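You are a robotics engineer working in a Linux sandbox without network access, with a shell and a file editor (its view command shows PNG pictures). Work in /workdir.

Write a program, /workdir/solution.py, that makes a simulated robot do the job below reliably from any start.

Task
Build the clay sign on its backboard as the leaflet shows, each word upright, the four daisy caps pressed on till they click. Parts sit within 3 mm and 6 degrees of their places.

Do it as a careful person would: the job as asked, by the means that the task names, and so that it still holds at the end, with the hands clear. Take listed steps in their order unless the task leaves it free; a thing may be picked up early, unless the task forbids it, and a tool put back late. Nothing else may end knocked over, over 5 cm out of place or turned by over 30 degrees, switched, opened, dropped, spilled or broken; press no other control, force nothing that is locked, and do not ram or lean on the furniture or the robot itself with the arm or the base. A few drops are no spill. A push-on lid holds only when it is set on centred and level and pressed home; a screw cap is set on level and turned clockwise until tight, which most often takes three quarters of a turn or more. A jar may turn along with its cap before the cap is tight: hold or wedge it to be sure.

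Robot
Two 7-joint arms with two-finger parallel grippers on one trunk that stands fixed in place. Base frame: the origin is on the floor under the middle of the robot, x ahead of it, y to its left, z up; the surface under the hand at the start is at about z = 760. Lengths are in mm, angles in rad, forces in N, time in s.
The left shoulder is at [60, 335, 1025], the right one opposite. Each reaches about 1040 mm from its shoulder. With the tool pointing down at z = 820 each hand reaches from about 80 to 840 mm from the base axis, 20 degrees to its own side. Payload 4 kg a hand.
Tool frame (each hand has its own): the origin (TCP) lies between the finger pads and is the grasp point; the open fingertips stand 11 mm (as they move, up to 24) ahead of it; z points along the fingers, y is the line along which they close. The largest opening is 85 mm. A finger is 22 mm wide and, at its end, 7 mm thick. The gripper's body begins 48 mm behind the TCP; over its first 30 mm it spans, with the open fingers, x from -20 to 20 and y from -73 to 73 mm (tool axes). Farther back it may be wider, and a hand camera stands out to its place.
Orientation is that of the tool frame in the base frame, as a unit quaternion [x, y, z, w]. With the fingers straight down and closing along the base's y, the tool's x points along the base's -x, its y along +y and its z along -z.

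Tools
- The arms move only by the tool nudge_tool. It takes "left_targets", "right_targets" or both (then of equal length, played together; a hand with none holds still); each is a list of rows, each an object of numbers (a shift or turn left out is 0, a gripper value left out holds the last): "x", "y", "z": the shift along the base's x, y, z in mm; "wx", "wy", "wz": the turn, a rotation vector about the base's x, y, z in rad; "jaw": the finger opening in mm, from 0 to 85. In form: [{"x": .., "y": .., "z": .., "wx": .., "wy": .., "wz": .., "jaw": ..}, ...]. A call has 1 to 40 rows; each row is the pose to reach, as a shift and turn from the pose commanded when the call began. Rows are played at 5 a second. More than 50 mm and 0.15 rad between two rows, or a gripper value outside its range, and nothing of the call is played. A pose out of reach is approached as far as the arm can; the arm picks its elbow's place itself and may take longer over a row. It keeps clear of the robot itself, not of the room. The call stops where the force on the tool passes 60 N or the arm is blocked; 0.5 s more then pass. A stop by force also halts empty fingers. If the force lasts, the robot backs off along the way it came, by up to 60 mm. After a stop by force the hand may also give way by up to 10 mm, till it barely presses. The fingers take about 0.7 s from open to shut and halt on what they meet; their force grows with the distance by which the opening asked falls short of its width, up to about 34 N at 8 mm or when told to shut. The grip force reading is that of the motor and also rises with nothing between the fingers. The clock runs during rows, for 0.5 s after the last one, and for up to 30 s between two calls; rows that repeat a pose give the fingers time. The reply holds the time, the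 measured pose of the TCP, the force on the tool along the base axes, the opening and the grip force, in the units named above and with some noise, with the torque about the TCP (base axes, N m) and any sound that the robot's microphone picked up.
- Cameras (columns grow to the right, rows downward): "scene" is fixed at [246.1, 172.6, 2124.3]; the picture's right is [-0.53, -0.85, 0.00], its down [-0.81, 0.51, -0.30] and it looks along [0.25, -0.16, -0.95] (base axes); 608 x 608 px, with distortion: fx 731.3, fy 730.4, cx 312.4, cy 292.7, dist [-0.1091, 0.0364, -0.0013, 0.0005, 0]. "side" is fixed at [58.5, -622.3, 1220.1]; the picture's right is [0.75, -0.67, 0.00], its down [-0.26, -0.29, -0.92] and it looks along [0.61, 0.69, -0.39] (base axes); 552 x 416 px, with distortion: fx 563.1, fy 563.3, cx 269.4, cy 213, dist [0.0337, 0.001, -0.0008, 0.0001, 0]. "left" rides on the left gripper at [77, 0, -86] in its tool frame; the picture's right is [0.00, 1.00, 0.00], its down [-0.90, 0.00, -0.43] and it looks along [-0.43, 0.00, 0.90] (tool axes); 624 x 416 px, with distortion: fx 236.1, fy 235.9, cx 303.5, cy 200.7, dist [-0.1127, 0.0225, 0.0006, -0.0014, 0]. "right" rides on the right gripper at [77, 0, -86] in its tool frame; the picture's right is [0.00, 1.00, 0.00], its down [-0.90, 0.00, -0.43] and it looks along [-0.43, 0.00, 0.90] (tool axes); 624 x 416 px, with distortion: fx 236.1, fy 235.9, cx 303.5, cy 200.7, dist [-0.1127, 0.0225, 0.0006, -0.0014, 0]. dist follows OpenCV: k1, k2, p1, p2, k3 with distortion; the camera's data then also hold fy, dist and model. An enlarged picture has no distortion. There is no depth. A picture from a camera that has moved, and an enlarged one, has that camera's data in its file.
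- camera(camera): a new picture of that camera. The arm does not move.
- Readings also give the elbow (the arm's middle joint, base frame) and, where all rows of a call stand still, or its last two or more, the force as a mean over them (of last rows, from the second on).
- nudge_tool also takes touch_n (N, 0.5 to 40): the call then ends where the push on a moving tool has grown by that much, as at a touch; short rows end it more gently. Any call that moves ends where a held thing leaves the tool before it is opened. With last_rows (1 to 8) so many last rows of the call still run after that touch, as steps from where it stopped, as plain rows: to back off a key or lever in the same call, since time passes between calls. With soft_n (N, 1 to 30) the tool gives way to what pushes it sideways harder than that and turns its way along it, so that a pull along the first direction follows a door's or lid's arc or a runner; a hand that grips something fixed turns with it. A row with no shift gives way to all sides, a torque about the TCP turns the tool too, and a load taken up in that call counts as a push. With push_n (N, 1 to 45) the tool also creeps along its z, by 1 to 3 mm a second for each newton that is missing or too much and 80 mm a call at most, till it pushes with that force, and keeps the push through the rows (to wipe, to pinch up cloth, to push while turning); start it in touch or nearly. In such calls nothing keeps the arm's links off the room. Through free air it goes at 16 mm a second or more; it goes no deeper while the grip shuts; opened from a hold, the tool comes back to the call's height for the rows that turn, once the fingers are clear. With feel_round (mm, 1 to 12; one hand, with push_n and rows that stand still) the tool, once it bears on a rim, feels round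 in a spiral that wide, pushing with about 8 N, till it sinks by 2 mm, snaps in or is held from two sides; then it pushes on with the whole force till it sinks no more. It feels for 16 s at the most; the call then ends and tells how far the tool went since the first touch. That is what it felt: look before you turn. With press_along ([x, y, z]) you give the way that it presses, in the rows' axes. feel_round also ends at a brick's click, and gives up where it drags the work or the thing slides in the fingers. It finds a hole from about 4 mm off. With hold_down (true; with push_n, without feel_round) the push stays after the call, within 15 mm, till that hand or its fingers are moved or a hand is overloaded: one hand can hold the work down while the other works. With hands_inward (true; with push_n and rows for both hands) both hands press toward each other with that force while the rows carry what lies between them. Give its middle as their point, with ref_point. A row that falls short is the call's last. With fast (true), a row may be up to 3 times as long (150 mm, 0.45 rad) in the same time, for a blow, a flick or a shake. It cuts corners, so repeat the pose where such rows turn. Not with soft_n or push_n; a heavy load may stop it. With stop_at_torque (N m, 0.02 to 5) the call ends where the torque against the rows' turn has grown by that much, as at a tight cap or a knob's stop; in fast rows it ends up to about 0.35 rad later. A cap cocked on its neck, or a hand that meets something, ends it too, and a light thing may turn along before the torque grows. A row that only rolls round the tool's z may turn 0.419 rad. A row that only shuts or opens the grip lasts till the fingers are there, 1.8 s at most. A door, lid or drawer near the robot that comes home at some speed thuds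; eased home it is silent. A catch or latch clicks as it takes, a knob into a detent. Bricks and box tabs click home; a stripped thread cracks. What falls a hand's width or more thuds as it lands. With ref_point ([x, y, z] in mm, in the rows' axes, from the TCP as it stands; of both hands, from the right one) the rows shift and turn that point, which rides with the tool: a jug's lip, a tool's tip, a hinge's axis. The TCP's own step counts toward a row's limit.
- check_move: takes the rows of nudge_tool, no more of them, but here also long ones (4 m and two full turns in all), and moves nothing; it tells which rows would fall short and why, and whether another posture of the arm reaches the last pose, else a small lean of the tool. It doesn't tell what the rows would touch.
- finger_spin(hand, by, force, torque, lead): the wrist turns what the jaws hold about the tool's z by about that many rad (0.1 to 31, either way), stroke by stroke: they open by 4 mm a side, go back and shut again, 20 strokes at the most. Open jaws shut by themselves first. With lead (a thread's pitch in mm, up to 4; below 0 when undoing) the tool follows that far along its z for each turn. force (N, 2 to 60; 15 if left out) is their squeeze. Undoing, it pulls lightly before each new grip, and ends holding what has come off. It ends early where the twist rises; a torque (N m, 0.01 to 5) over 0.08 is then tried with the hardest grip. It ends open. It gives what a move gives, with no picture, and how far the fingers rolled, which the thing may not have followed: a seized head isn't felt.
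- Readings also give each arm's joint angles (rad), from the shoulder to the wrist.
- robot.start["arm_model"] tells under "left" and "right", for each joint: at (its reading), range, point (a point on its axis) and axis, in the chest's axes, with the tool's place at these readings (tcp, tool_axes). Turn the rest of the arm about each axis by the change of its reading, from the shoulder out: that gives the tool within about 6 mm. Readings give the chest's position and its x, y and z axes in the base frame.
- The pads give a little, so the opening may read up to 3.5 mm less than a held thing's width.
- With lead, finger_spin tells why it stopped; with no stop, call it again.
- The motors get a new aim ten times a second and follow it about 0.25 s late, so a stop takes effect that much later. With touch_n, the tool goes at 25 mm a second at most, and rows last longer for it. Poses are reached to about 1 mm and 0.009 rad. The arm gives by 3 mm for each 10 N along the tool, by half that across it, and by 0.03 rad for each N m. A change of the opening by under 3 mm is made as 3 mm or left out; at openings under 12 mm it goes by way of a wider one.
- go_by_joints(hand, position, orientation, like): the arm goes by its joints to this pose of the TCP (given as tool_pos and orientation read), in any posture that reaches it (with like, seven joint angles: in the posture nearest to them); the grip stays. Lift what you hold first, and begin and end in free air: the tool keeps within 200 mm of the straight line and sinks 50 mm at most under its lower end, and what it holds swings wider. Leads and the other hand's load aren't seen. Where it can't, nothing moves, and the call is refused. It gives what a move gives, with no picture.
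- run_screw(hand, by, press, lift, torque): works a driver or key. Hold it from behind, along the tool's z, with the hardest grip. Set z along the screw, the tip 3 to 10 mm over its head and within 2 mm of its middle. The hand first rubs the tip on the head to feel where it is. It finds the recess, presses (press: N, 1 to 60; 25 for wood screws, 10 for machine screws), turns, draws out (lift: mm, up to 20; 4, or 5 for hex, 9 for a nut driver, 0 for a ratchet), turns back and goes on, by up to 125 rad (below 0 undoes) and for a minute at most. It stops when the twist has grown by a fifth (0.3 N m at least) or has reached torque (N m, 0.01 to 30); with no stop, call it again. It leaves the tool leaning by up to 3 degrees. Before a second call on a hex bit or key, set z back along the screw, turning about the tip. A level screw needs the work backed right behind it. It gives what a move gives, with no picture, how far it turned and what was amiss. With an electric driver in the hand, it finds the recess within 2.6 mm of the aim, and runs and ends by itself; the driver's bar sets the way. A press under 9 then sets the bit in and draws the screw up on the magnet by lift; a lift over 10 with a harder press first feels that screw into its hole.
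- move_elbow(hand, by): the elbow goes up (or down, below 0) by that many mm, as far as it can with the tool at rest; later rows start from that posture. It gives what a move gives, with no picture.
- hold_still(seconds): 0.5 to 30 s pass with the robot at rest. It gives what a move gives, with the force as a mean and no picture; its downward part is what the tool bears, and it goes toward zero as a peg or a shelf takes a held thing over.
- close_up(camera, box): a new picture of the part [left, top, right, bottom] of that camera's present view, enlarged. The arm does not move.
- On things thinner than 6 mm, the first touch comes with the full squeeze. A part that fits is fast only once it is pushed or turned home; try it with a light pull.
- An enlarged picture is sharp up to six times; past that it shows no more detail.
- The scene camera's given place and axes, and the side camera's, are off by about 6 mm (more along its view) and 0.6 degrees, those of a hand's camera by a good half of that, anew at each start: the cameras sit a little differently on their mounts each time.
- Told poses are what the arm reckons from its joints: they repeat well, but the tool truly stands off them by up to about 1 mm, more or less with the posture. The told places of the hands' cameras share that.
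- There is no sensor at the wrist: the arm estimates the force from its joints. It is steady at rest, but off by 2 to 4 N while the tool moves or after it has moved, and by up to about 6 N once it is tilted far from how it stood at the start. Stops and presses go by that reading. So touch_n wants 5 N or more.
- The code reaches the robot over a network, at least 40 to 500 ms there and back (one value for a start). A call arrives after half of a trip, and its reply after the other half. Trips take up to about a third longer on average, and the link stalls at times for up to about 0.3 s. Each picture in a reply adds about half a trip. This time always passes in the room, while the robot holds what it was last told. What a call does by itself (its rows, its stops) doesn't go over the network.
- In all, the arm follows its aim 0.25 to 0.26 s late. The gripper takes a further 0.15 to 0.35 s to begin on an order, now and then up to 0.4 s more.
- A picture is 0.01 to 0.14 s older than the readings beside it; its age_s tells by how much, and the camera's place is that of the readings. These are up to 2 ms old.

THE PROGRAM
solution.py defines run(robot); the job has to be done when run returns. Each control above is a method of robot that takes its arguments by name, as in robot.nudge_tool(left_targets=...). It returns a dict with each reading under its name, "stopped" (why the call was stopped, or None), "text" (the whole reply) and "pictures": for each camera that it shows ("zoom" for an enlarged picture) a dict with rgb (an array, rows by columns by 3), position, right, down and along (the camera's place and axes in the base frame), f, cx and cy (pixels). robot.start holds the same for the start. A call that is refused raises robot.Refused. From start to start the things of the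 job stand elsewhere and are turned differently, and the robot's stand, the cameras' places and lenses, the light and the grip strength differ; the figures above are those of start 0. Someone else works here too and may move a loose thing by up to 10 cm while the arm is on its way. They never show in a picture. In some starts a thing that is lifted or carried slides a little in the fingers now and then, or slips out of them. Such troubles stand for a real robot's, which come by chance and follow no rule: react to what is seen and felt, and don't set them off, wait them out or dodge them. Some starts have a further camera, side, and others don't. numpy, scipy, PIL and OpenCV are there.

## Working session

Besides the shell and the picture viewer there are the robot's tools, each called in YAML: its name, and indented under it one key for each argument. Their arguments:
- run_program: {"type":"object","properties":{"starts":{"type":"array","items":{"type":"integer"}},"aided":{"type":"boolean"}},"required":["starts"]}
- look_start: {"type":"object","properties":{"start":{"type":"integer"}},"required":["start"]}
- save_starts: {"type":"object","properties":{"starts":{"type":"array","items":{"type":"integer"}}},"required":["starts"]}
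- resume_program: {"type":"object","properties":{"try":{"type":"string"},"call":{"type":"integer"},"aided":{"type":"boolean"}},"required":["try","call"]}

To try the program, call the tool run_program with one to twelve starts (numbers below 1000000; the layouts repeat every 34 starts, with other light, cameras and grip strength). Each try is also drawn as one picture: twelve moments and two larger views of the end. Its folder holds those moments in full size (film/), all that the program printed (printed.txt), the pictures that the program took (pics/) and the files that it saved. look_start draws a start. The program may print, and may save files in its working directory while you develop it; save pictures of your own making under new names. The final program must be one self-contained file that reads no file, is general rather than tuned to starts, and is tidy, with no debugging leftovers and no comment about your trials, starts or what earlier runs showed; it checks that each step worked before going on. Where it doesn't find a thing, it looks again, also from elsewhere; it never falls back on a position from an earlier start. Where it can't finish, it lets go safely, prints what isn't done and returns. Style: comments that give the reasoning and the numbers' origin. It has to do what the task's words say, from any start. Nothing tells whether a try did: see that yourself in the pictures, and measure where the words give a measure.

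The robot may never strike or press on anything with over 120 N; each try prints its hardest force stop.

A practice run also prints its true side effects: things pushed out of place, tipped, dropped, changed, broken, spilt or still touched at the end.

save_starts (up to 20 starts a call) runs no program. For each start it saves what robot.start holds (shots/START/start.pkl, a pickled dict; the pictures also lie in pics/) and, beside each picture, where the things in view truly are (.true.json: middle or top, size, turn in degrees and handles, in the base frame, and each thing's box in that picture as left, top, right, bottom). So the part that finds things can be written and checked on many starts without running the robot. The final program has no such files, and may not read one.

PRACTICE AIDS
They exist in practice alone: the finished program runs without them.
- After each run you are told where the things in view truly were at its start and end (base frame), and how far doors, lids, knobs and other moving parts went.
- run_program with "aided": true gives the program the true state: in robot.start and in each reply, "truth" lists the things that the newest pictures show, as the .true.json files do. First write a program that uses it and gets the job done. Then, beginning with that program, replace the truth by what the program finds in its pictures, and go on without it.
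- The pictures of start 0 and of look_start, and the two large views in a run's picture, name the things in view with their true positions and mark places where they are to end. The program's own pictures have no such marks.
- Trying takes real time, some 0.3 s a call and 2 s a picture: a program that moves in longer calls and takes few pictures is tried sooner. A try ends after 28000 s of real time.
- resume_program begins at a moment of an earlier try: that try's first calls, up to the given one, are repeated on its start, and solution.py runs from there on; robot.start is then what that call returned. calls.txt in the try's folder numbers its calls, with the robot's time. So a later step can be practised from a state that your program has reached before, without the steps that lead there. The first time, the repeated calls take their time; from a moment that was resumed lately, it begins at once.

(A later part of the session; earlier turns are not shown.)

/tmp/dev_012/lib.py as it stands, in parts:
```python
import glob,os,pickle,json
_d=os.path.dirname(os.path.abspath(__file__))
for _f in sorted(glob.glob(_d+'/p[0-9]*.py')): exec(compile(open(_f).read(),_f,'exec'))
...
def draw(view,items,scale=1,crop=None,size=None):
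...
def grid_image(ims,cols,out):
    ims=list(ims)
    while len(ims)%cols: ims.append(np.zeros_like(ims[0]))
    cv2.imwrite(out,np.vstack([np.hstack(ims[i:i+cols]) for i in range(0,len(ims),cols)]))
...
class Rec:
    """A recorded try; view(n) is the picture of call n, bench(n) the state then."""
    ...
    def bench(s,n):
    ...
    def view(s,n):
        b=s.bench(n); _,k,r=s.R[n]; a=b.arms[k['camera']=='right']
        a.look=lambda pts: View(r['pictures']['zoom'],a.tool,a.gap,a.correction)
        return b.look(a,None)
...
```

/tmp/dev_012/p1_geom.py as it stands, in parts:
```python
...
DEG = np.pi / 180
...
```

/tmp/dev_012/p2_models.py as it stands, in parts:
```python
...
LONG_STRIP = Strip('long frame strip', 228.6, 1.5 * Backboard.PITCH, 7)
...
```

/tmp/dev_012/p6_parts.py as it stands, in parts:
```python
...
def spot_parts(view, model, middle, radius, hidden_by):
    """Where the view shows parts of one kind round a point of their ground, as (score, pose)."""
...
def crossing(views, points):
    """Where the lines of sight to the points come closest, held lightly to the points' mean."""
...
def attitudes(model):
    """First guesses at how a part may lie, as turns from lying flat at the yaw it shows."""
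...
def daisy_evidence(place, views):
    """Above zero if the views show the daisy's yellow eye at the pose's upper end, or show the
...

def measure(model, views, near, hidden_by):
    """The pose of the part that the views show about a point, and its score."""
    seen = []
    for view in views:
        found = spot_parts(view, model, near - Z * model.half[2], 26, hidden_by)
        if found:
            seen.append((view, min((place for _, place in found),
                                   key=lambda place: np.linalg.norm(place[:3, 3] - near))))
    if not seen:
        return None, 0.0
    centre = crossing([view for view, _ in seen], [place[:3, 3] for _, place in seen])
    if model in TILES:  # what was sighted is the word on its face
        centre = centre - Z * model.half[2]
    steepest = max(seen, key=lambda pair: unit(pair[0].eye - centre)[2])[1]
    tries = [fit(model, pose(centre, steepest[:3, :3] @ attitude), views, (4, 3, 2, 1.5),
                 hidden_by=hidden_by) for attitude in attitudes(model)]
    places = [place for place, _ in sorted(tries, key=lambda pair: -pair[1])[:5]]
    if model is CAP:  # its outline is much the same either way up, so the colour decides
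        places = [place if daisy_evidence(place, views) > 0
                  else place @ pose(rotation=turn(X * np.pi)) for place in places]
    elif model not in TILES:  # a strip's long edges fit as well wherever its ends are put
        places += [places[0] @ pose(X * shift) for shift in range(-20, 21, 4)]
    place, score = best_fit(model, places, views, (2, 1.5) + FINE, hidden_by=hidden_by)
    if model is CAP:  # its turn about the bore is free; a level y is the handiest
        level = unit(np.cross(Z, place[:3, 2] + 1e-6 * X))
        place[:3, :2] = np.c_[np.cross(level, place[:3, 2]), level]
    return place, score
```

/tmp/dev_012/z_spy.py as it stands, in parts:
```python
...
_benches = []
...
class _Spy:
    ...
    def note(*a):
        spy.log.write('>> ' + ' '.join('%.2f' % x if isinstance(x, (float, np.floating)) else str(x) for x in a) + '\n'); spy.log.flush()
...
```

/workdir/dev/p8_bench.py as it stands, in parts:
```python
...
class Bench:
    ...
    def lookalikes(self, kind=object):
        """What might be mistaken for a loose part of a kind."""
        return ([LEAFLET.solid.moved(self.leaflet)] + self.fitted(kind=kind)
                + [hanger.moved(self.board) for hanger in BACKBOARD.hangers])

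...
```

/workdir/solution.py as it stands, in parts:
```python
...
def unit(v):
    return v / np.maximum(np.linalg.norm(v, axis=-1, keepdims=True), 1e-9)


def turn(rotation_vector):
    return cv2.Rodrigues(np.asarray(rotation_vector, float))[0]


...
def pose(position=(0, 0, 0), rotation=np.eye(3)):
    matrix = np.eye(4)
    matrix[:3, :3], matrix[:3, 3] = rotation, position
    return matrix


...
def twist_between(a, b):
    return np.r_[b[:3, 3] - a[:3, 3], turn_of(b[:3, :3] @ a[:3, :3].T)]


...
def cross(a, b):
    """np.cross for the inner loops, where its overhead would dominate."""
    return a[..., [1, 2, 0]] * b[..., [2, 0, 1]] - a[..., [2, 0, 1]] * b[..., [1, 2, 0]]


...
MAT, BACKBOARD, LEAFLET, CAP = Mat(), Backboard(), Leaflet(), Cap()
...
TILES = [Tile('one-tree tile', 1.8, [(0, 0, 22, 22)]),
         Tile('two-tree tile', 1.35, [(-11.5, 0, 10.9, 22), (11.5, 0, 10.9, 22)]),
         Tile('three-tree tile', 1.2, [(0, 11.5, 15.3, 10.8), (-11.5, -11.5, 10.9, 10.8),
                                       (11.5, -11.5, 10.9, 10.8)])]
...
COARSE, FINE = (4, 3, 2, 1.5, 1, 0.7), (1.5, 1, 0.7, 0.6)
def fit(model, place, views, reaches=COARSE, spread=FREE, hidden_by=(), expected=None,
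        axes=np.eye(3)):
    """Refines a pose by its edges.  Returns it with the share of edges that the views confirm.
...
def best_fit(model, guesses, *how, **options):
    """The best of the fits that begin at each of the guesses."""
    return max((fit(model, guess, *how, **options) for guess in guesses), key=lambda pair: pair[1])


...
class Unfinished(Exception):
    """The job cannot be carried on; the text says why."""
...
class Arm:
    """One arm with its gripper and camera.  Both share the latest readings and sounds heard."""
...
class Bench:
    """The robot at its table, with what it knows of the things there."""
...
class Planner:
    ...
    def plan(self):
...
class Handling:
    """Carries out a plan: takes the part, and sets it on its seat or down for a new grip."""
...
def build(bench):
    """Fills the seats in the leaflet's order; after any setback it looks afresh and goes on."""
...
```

```bash
cd /workdir; sed -n 66,79p runs/013_start75/log.txt | cut -c1-200; sed -n 99,114p runs/013_start75/log.txt | cut -c1-200;  sed -n 525,535p runs/013_start101/log.txt | cut -c1-300; sed -n 576,581p runs/013_start101/log.txt | cut -c1-300; sed -n 622,627p runs/013_start101/log.txt | cut -c1-300;  sed -n 564,569p runs/013_start74/log.txt | cut -c1-300; sed -n 588,600p runs/013_start74/log.txt | cut -c1-120
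```

```text
   [695.4, -215.0, 982.6] [-1.9, -0.4, 0.4] [-0.03, -0.39, 0.04] 84.8 0.0 [-0.072, 0.846, -0.653, 0.913, 0.508, 1.374, 2.545] | clock: 74.4
#37 close_up {'camera': 'right', 'box': [97, 0, 505, 279]}
>> calibrated [-0.63 -0.61  2.95] [-0.17 -0.26 -0.16] [579.02 -40.41 781.1 ] [0.91 0.93 0.92 0.88 0.78 0.89]
>> parts False lon[740. -46. 774.] lon[692. -40. 774.] thr[464. 146. 768.] two[746. 119. 777.] one[583. 269. 768.] sho[ 739. -338.  774.] sho[ 551. -271.  774.] sho[ 691. -355.  765.] sho[ 651. -236. 
#38 nudge_tool {'right_targets': (16, {'x': -104.883, 'y': 139.304, 'z': -138.828, 'wx': 0.255, 'wy': 0.082, 'wz': -1.746, 'jaw': 85.0})}
   [590.8, -75.8, 843.9] [-3.1, 0.1, -0.1] [-0.12, -0.57, -0.03] 84.8 0.0 [0.328, 0.768, -0.208, 1.426, 0.204, 0.826, 0.618] | clock: 92.9
#39 close_up {'camera': 'right', 'box': [193, 0, 585, 288]}
#40 nudge_tool {'right_targets': (6, {'x': 139.82, 'y': -52.272, 'z': 14.762, 'wx': 0.0, 'wy': 0.0, 'wz': 0.0, 'jaw': 85.0})}
   [730.2, -128.3, 858.5] [-3.2, 0.5, 1.1] [-0.09, -0.43, -0.12] 84.8 0.1 [0.201, 1.016, -0.225, 0.843, 0.188, 1.157, 0.843] | clock: 95.1
#41 close_up {'camera': 'right', 'box': [6, 0, 399, 288]}
#42 nudge_tool {'right_targets': (5, {'x': -44.694, 'y': 88.402, 'z': -25.741, 'wx': 0.0, 'wy': 0.0, 'wz': 0.0, 'jaw': 85.0})}
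   [685.6, -39.3, 833.1] [-2.6, 1.2, 1.0] [-0.12, -0.53, -0.02] 84.8 0.1 [0.354, 1.009, -0.204, 0.941, 0.199, 1.066, 0.679] | clock: 97.0
#43 close_up {'camera': 'right', 'box': [91, 0, 493, 357]}
>> inspect long frame strip [692.08 -40.46 773.59] 0.51 (array([692.09, -40.53, 774.22]), array([-0.63, -0.01,  0.78]))
#54 nudge_tool {'right_targets': (7, {'x': -100.475, 'y': 153.728, 'z': 0.784, 'wx': -0.047, 'wy': 0.132, 'wz': 0.287, 'jaw': 85.0})}
   [588.2, -59.2, 983.5] [-1.3, -0.1, 1.0] [0.07, -0.33, 0.06] 84.8 0.2 [0.213, 0.817, -0.646, 0.955, 0.456, 1.492, 2.548] | clock: 137.9
#55 close_up {'camera': 'right', 'box': [109, 0, 505, 294]}
#56 nudge_tool {'right_targets': (5, {'x': 114.636, 'y': -23.041, 'z': -5.738, 'wx': 0.116, 'wy': -0.254, 'wz': -0.106, 'jaw': 85.0})}
   [702.8, -82.3, 977.8] [-3.5, 0.7, 0.5] [-0.18, -0.53, -0.16] 84.8 0.0 [0.122, 0.848, -0.614, 0.939, 0.513, 1.199, 2.546] | clock: 139.9
#57 close_up {'camera': 'right', 'box': [76, 0, 505, 266]}
#58 nudge_tool {'right_targets': (11, {'x': -225.591, 'y': -292.477, 'z': 5.739, 'wx': -0.041, 'wy': 0.279, 'wz': -0.46, 'jaw': 85.0})}
   [476.9, -374.0, 983.9] [-1.1, 0.3, 1.1] [-0.03, -0.26, -0.17] 84.8 0.0 [-0.552, 0.394, -0.623, 1.658, 0.244, 1.173, 2.574] | clock: 143.2
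#59 close_up {'camera': 'right', 'box': [107, 0, 503, 295]}
#60 nudge_tool {'right_targets': (8, {'x': 250.169, 'y': 1.783, 'z': -0.784, 'wx': -0.01, 'wy': -0.139, 'wz': 0.035, 'jaw': 85.0})}
   [727.5, -372.4, 982.9] [-3.4, 0.2, 0.0] [-0.07, -0.69, -0.05] 84.8 0.0 [-0.241, 0.89, -0.527, 0.771, 0.422, 1.419, 2.618] | clock: 145.8
#61 close_up {'camera': 'right', 'box': [92, 0, 505, 280]}
#62 nudge_tool {'right_targets': (13, {'x': -297.925, 'y': -127.444, 'z': 46.689, 'wx': 0.112, 'wy': 0.106, 'wz': -1.516})}
   [429.7, -499.5, 1029.7] [-2.3, 2.5, 1.7] [-0.38, -0.48, -0.09] 84.8 0.2 [-0.634, 0.269, -0.26, 1.609, 0.07, 1.272, 1.588] | clock: 150.1
#63 nudge_tool {'left_targets': (19, {'x': 158.499, 'y': -522.646, 'z': -45.905, 'wx': 0.0, 'wy': 0.0, 'wz': -2.172, 'jaw': 85.0})}
   [588.1, -22.3, 983.5] [0.7, 2.1, 1.9] [-0.29, 0.16, 0.15] 85.2 0.1 [0.374, 0.958, -0.761, 0.698, 0.607, 1.634, 2.56] | clock: 154.6
#246 nudge_tool {'left_targets': (6, {'x': 0.014, 'y': -0.818, 'z': -25.04, 'wx': 0.0, 'wy': 0.0, 'wz': -0.0}), 'touch_n': 6.0}
   [655.3, 150.7, 807.7] [-0.7, 0.4, -0.2] [-0.28, -0.28, -0.1] 67.2 0.1 [0.368, 0.96, 0.164, 1.11, -0.147, 1.08, -1.243] | clock: 440.9
#247 nudge_tool {'left_targets': (8, {'x': 0.0, 'y': 0.0, 'z': -10.0, 'wx': 0.0, 'wy': 0.0, 'wz': -0.0}), 'touch_n': 6.0}
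   [655.4, 150.8, 797.9] [0.9, -0.4, 1.0] [-0.11, -0.08, -0.04] 67.2 0.1 [0.367, 0.972, 0.162, 1.119, -0.148, 1.059, -1.241] | clock: 443.1
>> lower left left -0.01 None [0.9, -0.4, 1.0] [0.31 0.8 ]
#248 nudge_tool {'left_targets': (4, {'x': 0.0, 'y': 0.0, 'z': 0.0, 'wx': 0.0, 'wy': 0.0, 'wz': 0.0, 'jaw': 47.0})}
   [655.6, 150.8, 798.2] [0.9, -0.4, 0.9] [-0.12, -0.1, -0.03] 55.6 30.1 [0.367, 0.97, 0.162, 1.119, -0.148, 1.059, -1.241] | clock: 445.2
>> gripped 55.60 55
#249 nudge_tool {'left_targets': (26, {'x': -24.996, 'y': -240.927, 'z': 47.028, 'wx': -0.004, 'wy': 0.005, 'wz': -2.617})}
   [652.4, 127.2, 844.8] [-0.2, 0.5, -0.8] [-0.16, -0.05, -0.02] 44.9 0.0 [0.38, 0.925, 0.115, 1.051, -0.094, 1.168, -1.061] | clock: 446.8 / stopped in row 5 (left hand): the held thing left the tool; the commanded pose is now the measured one
>> SETBACK the left hand was stopped in row 5 (left hand): the held thing left the tool; the commanded pose is now the measured one
#271 nudge_tool {'left_targets': (4, {'x': 0.0, 'y': 0.0, 'z': 0.0, 'wx': 0.0, 'wy': 0.0, 'wz': 0.0, 'jaw': 47.0})}
   [654.1, 150.3, 798.5] [-0.5, -1.0, 1.8] [0.01, -0.17, -0.01] 55.6 30.6 [0.391, 0.97, 0.222, 1.126, -0.211, 1.063, -1.222] | clock: 497.3
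>> gripped 55.60 55
#272 nudge_tool {'left_targets': (26, {'x': -23.832, 'y': -240.221, 'z': 46.39, 'wx': -0.003, 'wy': 0.0, 'wz': -2.629})}
   [645.0, 61.0, 843.8] [1.3, 1.4, -0.7] [-0.25, 0.04, -0.04] 44.9 0.0 [0.44, 0.976, 0.019, 0.944, -0.012, 1.222, -0.508] | clock: 499.8 / stopped in row 10 (left hand): the held thing left the tool; the commanded pose is now the measured one
>> SETBACK the left hand was stopped in row 10 (left hand): the held thing left the tool; the commanded pose is now the measured one
#294 nudge_tool {'left_targets': (4, {'x': 0.0, 'y': 0.0, 'z': 0.0, 'wx': 0.0, 'wy': 0.0, 'wz': 0.0, 'jaw': 47.0})}
   [651.6, 75.7, 799.8] [-0.5, -1.0, 1.4] [-0.06, -0.26, -0.08] 55.3 30.4 [0.433, 1.025, 0.073, 0.986, -0.072, 1.134, -0.628] | clock: 554.1
>> gripped 55.30 55
#295 nudge_tool {'left_targets': (20, {'x': -21.033, 'y': -169.767, 'z': 46.639, 'wx': -0.004, 'wy': 0.001, 'wz': -1.834})}
   [630.4, -94.3, 845.9] [-0.2, 0.6, -0.9] [-0.23, -0.04, -0.08] 55.3 30.2 [0.606, 1.243, -0.222, 0.36, 0.211, 1.548, 0.885] | clock: 558.7
#296 close_up {'camera': 'left', 'box': [186, 127, 424, 316]}
#267 nudge_tool {'left_targets': (4, {'x': 0.0, 'y': 0.0, 'z': 0.0, 'wx': 0.0, 'wy': 0.0, 'wz': 0.0, 'jaw': 47.0})}
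   [393.9, 246.7, 798.2] [-0.5, -0.5, 1.0] [0.12, -0.1, -0.16] 55.6 34.1 [0.213, 0.517, -0.031, 2.175, 0.028, 0.45, -0.225] | clock: 484.8
>> gripped 55.60 55
#268 nudge_tool {'left_targets': (17, {'x': 86.409, 'y': -308.279, 'z': 47.174, 'wx': -0.004, 'wy': -0.002, 'wz': -1.525})}
   [446.3, 59.9, 845.6] [0.4, -0.3, 1.6] [-0.07, 0.1, -0.03] 44.8 0.1 [0.426, 0.634, -0.278, 1.703, 0.22, 0.833, 0.162] | clock: 487.5 / stopped in row 10 (left hand): the held thing left the tool; the commanded pose is now the measured one
>> SETBACK the left hand was stopped in row 10 (left hand): the held thing left the tool; the commanded pose is now the measured one
#279 nudge_tool {'right_targets': (15, {'x': -189.212, 'y': -344.314, 'z': 46.116, 'wx': -0.0, 'wy': -0.0, 'wz': -1.884}
   [429.4, -501.1, 1029.8] [-0.5, 0.1, 0.0] [-0.17, 0.08, 0.11] 85.2 0.0 [-0.949, 0.33, -0.698, 1.599, 0.218, 1.29, 1.44
#280 nudge_tool {'left_targets': (11, {'x': 34.732, 'y': -321.783, 'z': -168.116, 'wx': 0.0, 'wy': 0.0, 'wz': 0.106, 'ja
   [464.0, 178.1, 861.4] [0.2, -0.4, 0.4] [0.23, 0.08, -0.06] 85.2 0.1 [0.164, 0.538, -0.274, 1.82, 0.188, 0.812, 0.585]
#281 close_up {'camera': 'left', 'box': [304, 2, 499, 208]}
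#282 nudge_tool {'left_targets': (6, {'x': -134.741, 'y': -65.915, 'z': 0.0, 'wx': 0.0, 'wy': 0.0, 'wz': 0.0, 'jaw': 85.
   [329.4, 112.6, 861.7] [0.1, -0.9, 1.0] [0.37, -0.05, -0.11] 85.2 0.0 [0.436, 0.389, -0.304, 2.096, 0.178, 0.681, 0.25
#283 close_up {'camera': 'left', 'box': [101, 2, 295, 208]}
#284 nudge_tool {'left_targets': (5, {'x': 95.934, 'y': -25.43, 'z': -25.0, 'wx': 0.0, 'wy': 0.0, 'wz': 0.0, 'jaw': 85.0
   [425.9, 87.0, 836.9] [0.0, -0.9, 0.6] [0.05, 0.04, -0.24] 85.2 0.2 [0.396, 0.593, -0.269, 1.822, 0.215, 0.754, 0.337]
#285 close_up {'camera': 'left', 'box': [200, 109, 400, 289]}
>> inspect three-tree tile [423.73  91.36 776.88] 0.00 False
>> SETBACK no three-tree tile lies where one was seen
```

```bash
cd /workdir; cat > /tmp/t22.py <<'EOF'
exec(open('/workdir/dev/lib.py').read().replace("os.path.abspath(__file__)","'/workdir/dev/lib.py'"))
ims=[]
R=Rec('013_start75')
vs=[R.view(n) for n in (39,41,43)]; b=R.bench(43)
p,s=measure(LONG_STRIP,vs,np.array([692.08,-40.46,773.59]),b.lookalikes(Strip)); print(p,s)
ims+=[cv2.resize(draw(v,[(LONG_STRIP,p)]),(620,420)) for v in vs]
for v in vs: print([(round(s,2),q[:3,3],np.arctan2(q[1,0],q[0,0])/DEG) for s,q in spot_parts(v,LONG_STRIP,np.array([692.08,-40.46,769]),26,b.lookalikes(Strip))])
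R=Rec('013_start74')
vs=[R.view(n) for n in (281,283,285)]
ims+=[cv2.resize(draw(v,[]),(620,420)) for v in vs]
grid_image(ims,3,'/tmp/a.png')
EOF
python3 /tmp/t22.py; awk 'NR>=98 && NR<=700 && /^>> (inspect|PLAN|parts)/ {print NR": "$0}' runs/013_start75/log.txt | head -5 | cut -c1-200;  awk 'NR>=640 && NR<=700 && /^>> / {print NR": "$0}' runs/013_start74/log.txt | head -8 | cut -c1-200
```

```text
[[ -0.01  -0.78  -0.63 692.09]
 [  1.    -0.01  -0.01 -40.56]
 [ -0.    -0.63   0.78 774.23]
 [  0.     0.     0.     1.  ]] 0.5052405926821298
[(0.85, array([690.57, -38.97, 776.  ]), np.float64(93.0))]
[(0.71, array([693.57, -38.97, 776.  ]), np.float64(90.0))]
[(0.8, array([693.57, -65.97, 776.  ]), np.float64(93.0))]
98: >> parts False lon[739. -44. 774.] lon[691. -41. 774.] thr[464. 145. 768.] two[746. 120. 777.] one[583. 268. 768.] sho[ 739. -338.  774.] sho[ 692. -355.  765.] sho[ 551. -272.  774.] sho[ 651. -2
125: >> parts True lon[739. -46. 774.] lon[693. -41. 774.] thr[464. 145. 768.] two[746. 120. 777.] one[583. 268. 768.] sho[ 740. -340.  774.] sho[ 651. -235.  774.] sho[ 691. -353.  765.] sho[ 551. -2
137: >> inspect long frame strip [739.04 -46.1  773.59] 0.92 (array([740.04, -45.43, 772.99]), array([-0.02,  0.  ,  1.  ]))
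138: >> PLAN long frame strip right pitch 0.00 lean 5.21 [-7.    0.   22.34] depth 6.80 lower long strip cost 2.99
193: >> inspect long frame strip [692.59 -40.81 773.59] 0.99 (array([691.97, -40.43, 773.53]), array([0., 0., 1.]))
645: >> parts True thr[419.  98. 777.] dai[ 684. -183.  766.] dai[ 566. -283.  775.] dai[ 652. -266.  775.] dai[ 517. -157.  775.]
655: >> inspect three-tree tile [419.16  97.96 776.88] 0.96 (array([423.1 ,  96.93, 793.23]), array([-0.53, -0.09,  0.84]))
656: >> PLAN three-tree tile right pitch 0.00 lean 32.51 [ 0.    0.   21.15] depth 6.68 three-tree tile cost 1.02
662: >> pre-grasp 0.97 [0.84 0.19 0.19]
667: >> lower right left -0.87 None [-0.1, -0.9, 0.7] [-0.12 -0.58]
670: >> gripped 55.20 55
674: >> sight 0.95 [-0.01  0.06 -0.28 -0.05  0.09 -0.23] 0.95 [ 0.01  0.06 -0.31 -0.05  0.11 -0.22]
675: >> board 0.94 0.98 [ 0.17  0.   -0.2   0.05] [0.12 0.79 0.1 ]
```

View /tmp/a.png

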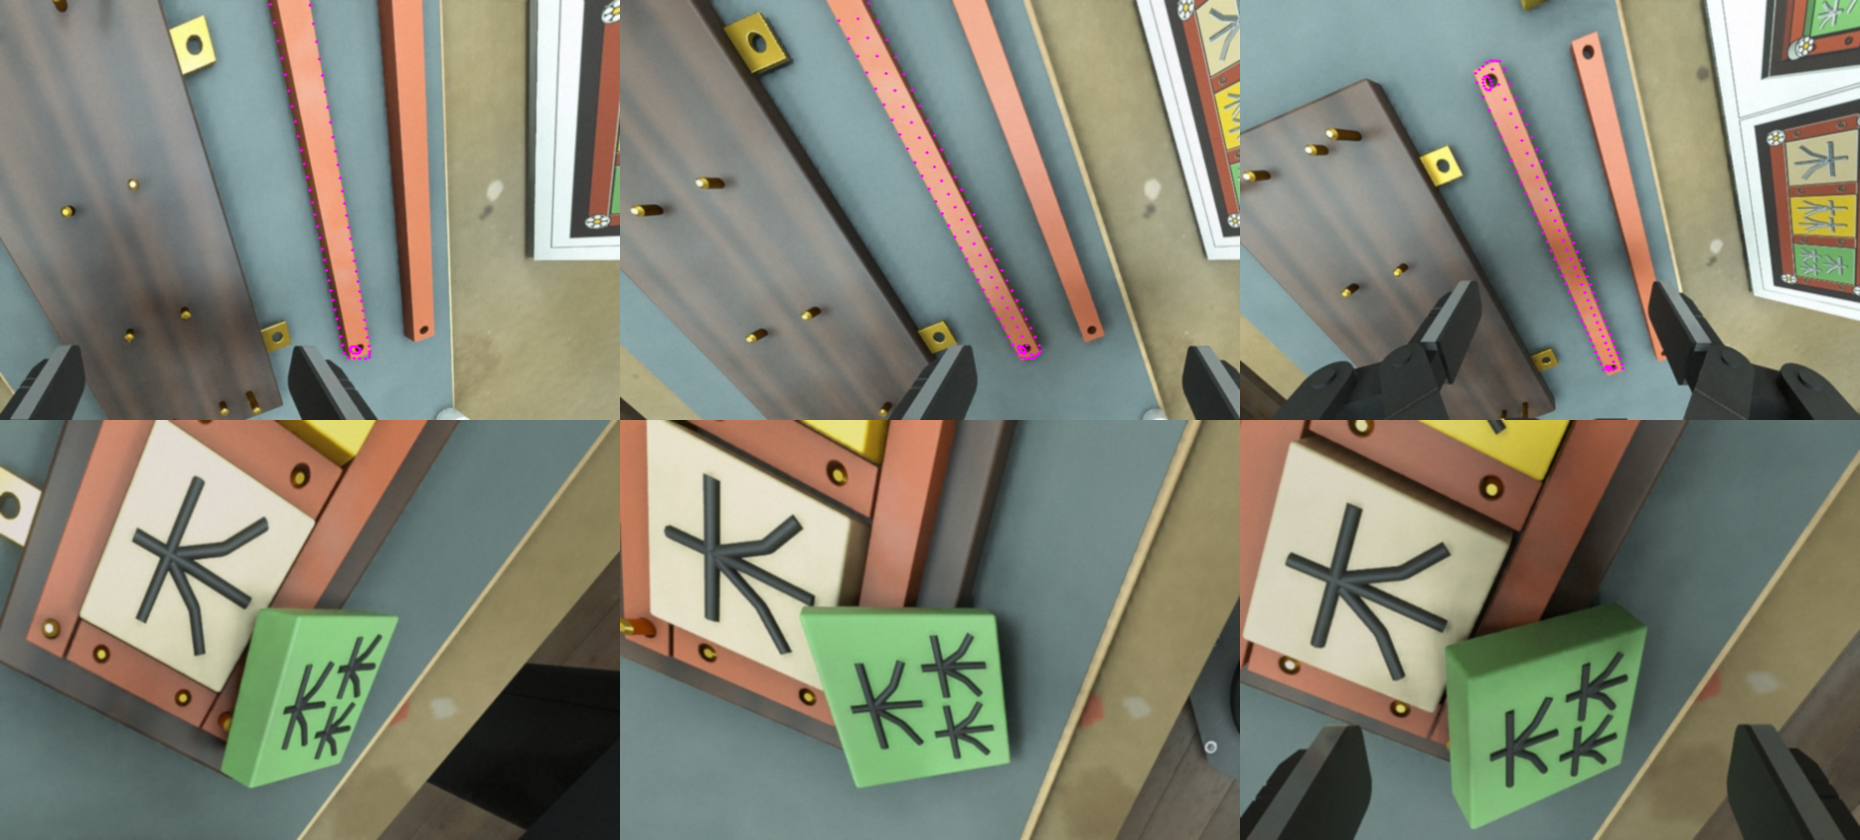

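```bash
cd /workdir; python3 - <<'EOF'
import glob,re,collections,numpy as np
rows=[]
for f in sorted(glob.glob('runs/01[0-3]_*/log.txt')):
    L=open(f).read().split('\n'); plan=None
    for i,l in enumerate(L):
        if l.startswith('>> PLAN'): plan=l
        if l.startswith('>> gripped'):
            m=re.search(r'\] ([\d.]+) ([\d.]+) \[',L[i-1][L[i-1].index(']',L[i-1].index(']',L[i-1].index(']')+1)+1):])
            out='ok'
            for k in L[i+1:]:
                if k.startswith('>> inspect'): break
                if 'left the tool' in k: out='SLIP'; break
            kind=re.match(r'>> PLAN (.*?) (left|right)',plan)
            rows.append((f[5:].split('/')[0],kind[1],kind[2],float(m[1]),float(m[2]),out))
c=collections.Counter((r[1],r[5]) for r in rows); print(sorted(c.items()))
print([r for r in rows if r[5]=='SLIP'])
t=[r for r in rows if 'tile' in r[1]]
print(collections.Counter((r[3],r[5]) for r in t))
print(sorted(collections.Counter((round(r[4]),r[5]) for r in t).items()))
EOF
```

```text
[(('daisy cap', 'SLIP'), 1), (('daisy cap', 'ok'), 161), (('long frame strip', 'SLIP'), 2), (('long frame strip', 'ok'), 58), (('one-tree tile', 'ok'), 26), (('short frame strip', 'ok'), 117), (('three-tree tile', 'SLIP'), 2), (('three-tree tile', 'ok'), 26), (('two-tree tile', 'SLIP'), 3), (('two-tree tile', 'ok'), 28)]
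[('011_start1', 'long frame strip', 'right', 14.5, 19.5, 'SLIP'), ('011_start2', 'daisy cap', 'left', 17.9, 19.0, 'SLIP'), ('011_start3', 'three-tree tile', 'left', 55.1, 40.4, 'SLIP'), ('013_start101', 'two-tree tile', 'left', 55.6, 30.1, 'SLIP'), ('013_start101', 'two-tree tile', 'left', 55.6, 30.6, 'SLIP'), ('013_start68', 'two-tree tile', 'left', 55.5, 27.5, 'SLIP'), ('013_start74', 'long frame strip', 'left', 14.0, 30.7, 'SLIP'), ('013_start74', 'three-tree tile', 'left', 55.6, 34.1, 'SLIP')]
Counter({(55.1, 'ok'): 19, (55.2, 'ok'): 17, (55.3, 'ok'): 10, (55.6, 'ok'): 8, (55.4, 'ok'): 8, (55.7, 'ok'): 7, (55.5, 'ok'): 6, (55.0, 'ok'): 4, (55.6, 'SLIP'): 3, (55.1, 'SLIP'): 1, (55.5, 'SLIP'): 1, (55.8, 'ok'): 1})
[((22, 'ok'), 5), ((23, 'ok'), 4), ((26, 'ok'), 2), ((27, 'ok'), 5), ((28, 'SLIP'), 1), ((28, 'ok'), 4), ((29, 'ok'), 4), ((30, 'SLIP'), 1), ((30, 'ok'), 7), ((31, 'SLIP'), 1), ((31, 'ok'), 4), ((32, 'ok'), 5), ((33, 'ok'), 8), ((34, 'SLIP'), 1), ((34, 'ok'), 6), ((35, 'ok'), 5), ((37, 'ok'), 3), ((40, 'SLIP'), 1), ((40, 'ok'), 11), ((41, 'ok'), 3), ((42, 'ok'), 4)]
```

```bash
cd /workdir; python3 - <<'EOF'
def sub(path, old, new):
    s=open(path).read(); assert s.count(old)==1,(path,old,s.count(old)); open(path,'w').write(s.replace(old,new))
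s=open('dev/p6_parts.py').read()
i=s.index('def measure(')
s=s[:i]+'''def fit_any_way(model, flat, views, hidden_by):
    """Fits a part that lies in any attitude about the pose that it would have lying flat."""
    tries = [fit(model, flat @ pose(rotation=attitude), views, (4, 3, 2, 1.5), hidden_by=hidden_by)
             for attitude in attitudes(model)]
    places = [place for place, _ in sorted(tries, key=lambda pair: -pair[1])[:5]]
    if model is CAP:  # its outline is much the same either way up, so the colour decides
        places = [place if daisy_evidence(place, views) > 0
                  else place @ pose(rotation=turn(X * np.pi)) for place in places]
    elif model not in TILES:  # a strip's long edges fit as well wherever its ends are put
        places += [places[0] @ pose(X * shift) for shift in range(-20, 21, 4)]
    return best_fit(model, places, views, (2, 1.5) + FINE, hidden_by=hidden_by)


def measure(model, views, near, hidden_by):
    """The pose of the part that the views show about a point, and its score."""
    seen = []
    for view in views:
        found = spot_parts(view, model, near - Z * model.half[2], 26, hidden_by)
        if found:
            seen.append((view, min((place for _, place in found),
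                                   key=lambda place: np.linalg.norm(place[:3, 3] - near))))
    if not seen:
        return None, 0.0
    centre = crossing([view for view, _ in seen], [place[:3, 3] for _, place in seen])
    if model in TILES:  # what was sighted is the word on its face
        centre = centre - Z * model.half[2]
    yaw = max(seen, key=lambda pair: unit(pair[0].eye - centre)[2])[1][:3, :3]
    place, score = fit_any_way(model, pose(centre, yaw), views, hidden_by)
    if score < 0.8:  # a wrong attitude may have won while the middle was only roughly known
        place, score = max((place, score), fit_any_way(model, pose(place[:3, 3], yaw), views,
                                                       hidden_by), key=lambda pair: pair[1])
    if model is CAP:  # its turn about the bore is free; a level y is the handiest
        level = unit(np.cross(Z, place[:3, 2] + 1e-6 * X))
        place[:3, :2] = np.c_[np.cross(level, place[:3, 2]), level]
    return place, score
'''
open('dev/p6_parts.py','w').write(s)
EOF
python3 /tmp/t22.py | head -5
cat > dev/z_drop.py <<'EOF'

# ---- dev stress test: the harness opens the fingers during some carries, to exercise recovery
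MOST_TURNS, MOST_SETBACKS = 200, 200
_rng = None
_carry = Handling.carry
_play = Arm.play
_state = dict(armed=False, drops=0)
def _dropping_carry(self, place):
    global _rng
    if _rng is None:
        _rng = np.random.default_rng(int(abs(self.bench.board[0, 3] * 1000)) % 100000)
    chance = 0.72 if self.model in TILES else 0.55 if self.model is LONG_STRIP else 0.35
    first = not getattr(self, '_carried', False); self._carried = True
    _state['armed'] = first and self.seat is not None and _state['drops'] < 22 and _rng.random() < chance
    _state['width'] = self.plan.hold.width; _state['name'] = self.model.name
    try: _carry(self, place)
    finally: _state['armed'] = False
def _dropping_play(self, poses, jaw=None, **options):
    if not _state['armed']: return _play(self, poses, jaw, **options)
    _state['armed'] = False; _state['drops'] += 1; _state['since'] = 0
    poses = [p for p in poses[:36] if np.linalg.norm(twist_between(self.aim, p)[3:]) < 2.8]
    k = int(_rng.integers(1, len(poses)))
    poses = (poses + [poses[-1]] * 4)[:k + 4]
    rows = [dict(zip(('x', 'y', 'z', 'wx', 'wy', 'wz'), map(float, twist_between(self.aim, g)))) for g in poses]
    for r in rows[k:]: r['jaw'] = _state['width'] + 5.0
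    self.note(self.robot.nudge_tool(**{self.name + '_targets': rows})); self.aim = self.tool
    NOTE('DROP', _state['name'], 'row', k, poses[k][:3, 3])
    reply = dict(_play(self, [self.aim] * 3, jaw=_state['width'] - 8.0)); reply['stopped'] = 'made to drop its load'
    return reply
Handling.carry, Arm.play = _dropping_carry, _dropping_play
_clear = Bench.clear_hands
def _counting_clear(self):
    _state['since'] = _state.get('since', 0) + 1
    _clear(self)
    if _state['since'] == 9: raise Unfinished('stuck')
Bench.clear_hands = _counting_clear
_job_run0 = _job_run
def _job_run(robot):
    try: _job_run0(robot)
    except Unfinished as e: print('STUCK', [s.name for s in _benches[-1].seats if not s.filled])
EOF
cat > build.sh <<'EOF'
#!/bin/bash
# dev build: ./build.sh ; stress build: ./build.sh drop ; final build: ./build.sh final
cd /workdir
if [ "$1" = final ]; then cat dev/p[0-9]*.py | grep -v '^ *NOTE(' | grep -v '# NOTE($' > solution.py
elif [ "$1" = drop ]; then cat dev/p[0-9]*.py dev/z_spy.py dev/z_drop.py > solution.py
else cat dev/p[0-9]*.py dev/z_spy.py > solution.py; fi
python3 -m py_compile solution.py
EOF
./build.sh drop; echo built
```

```text
[[ -0.02  -1.     0.01 691.99]
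 [  1.    -0.02   0.   -40.39]
 [ -0.     0.01   1.   773.38]
 [  0.     0.     0.     1.  ]] 0.9822500307520158
[(0.85, array([690.57, -38.97, 776.  ]), np.float64(93.0))]
built
```

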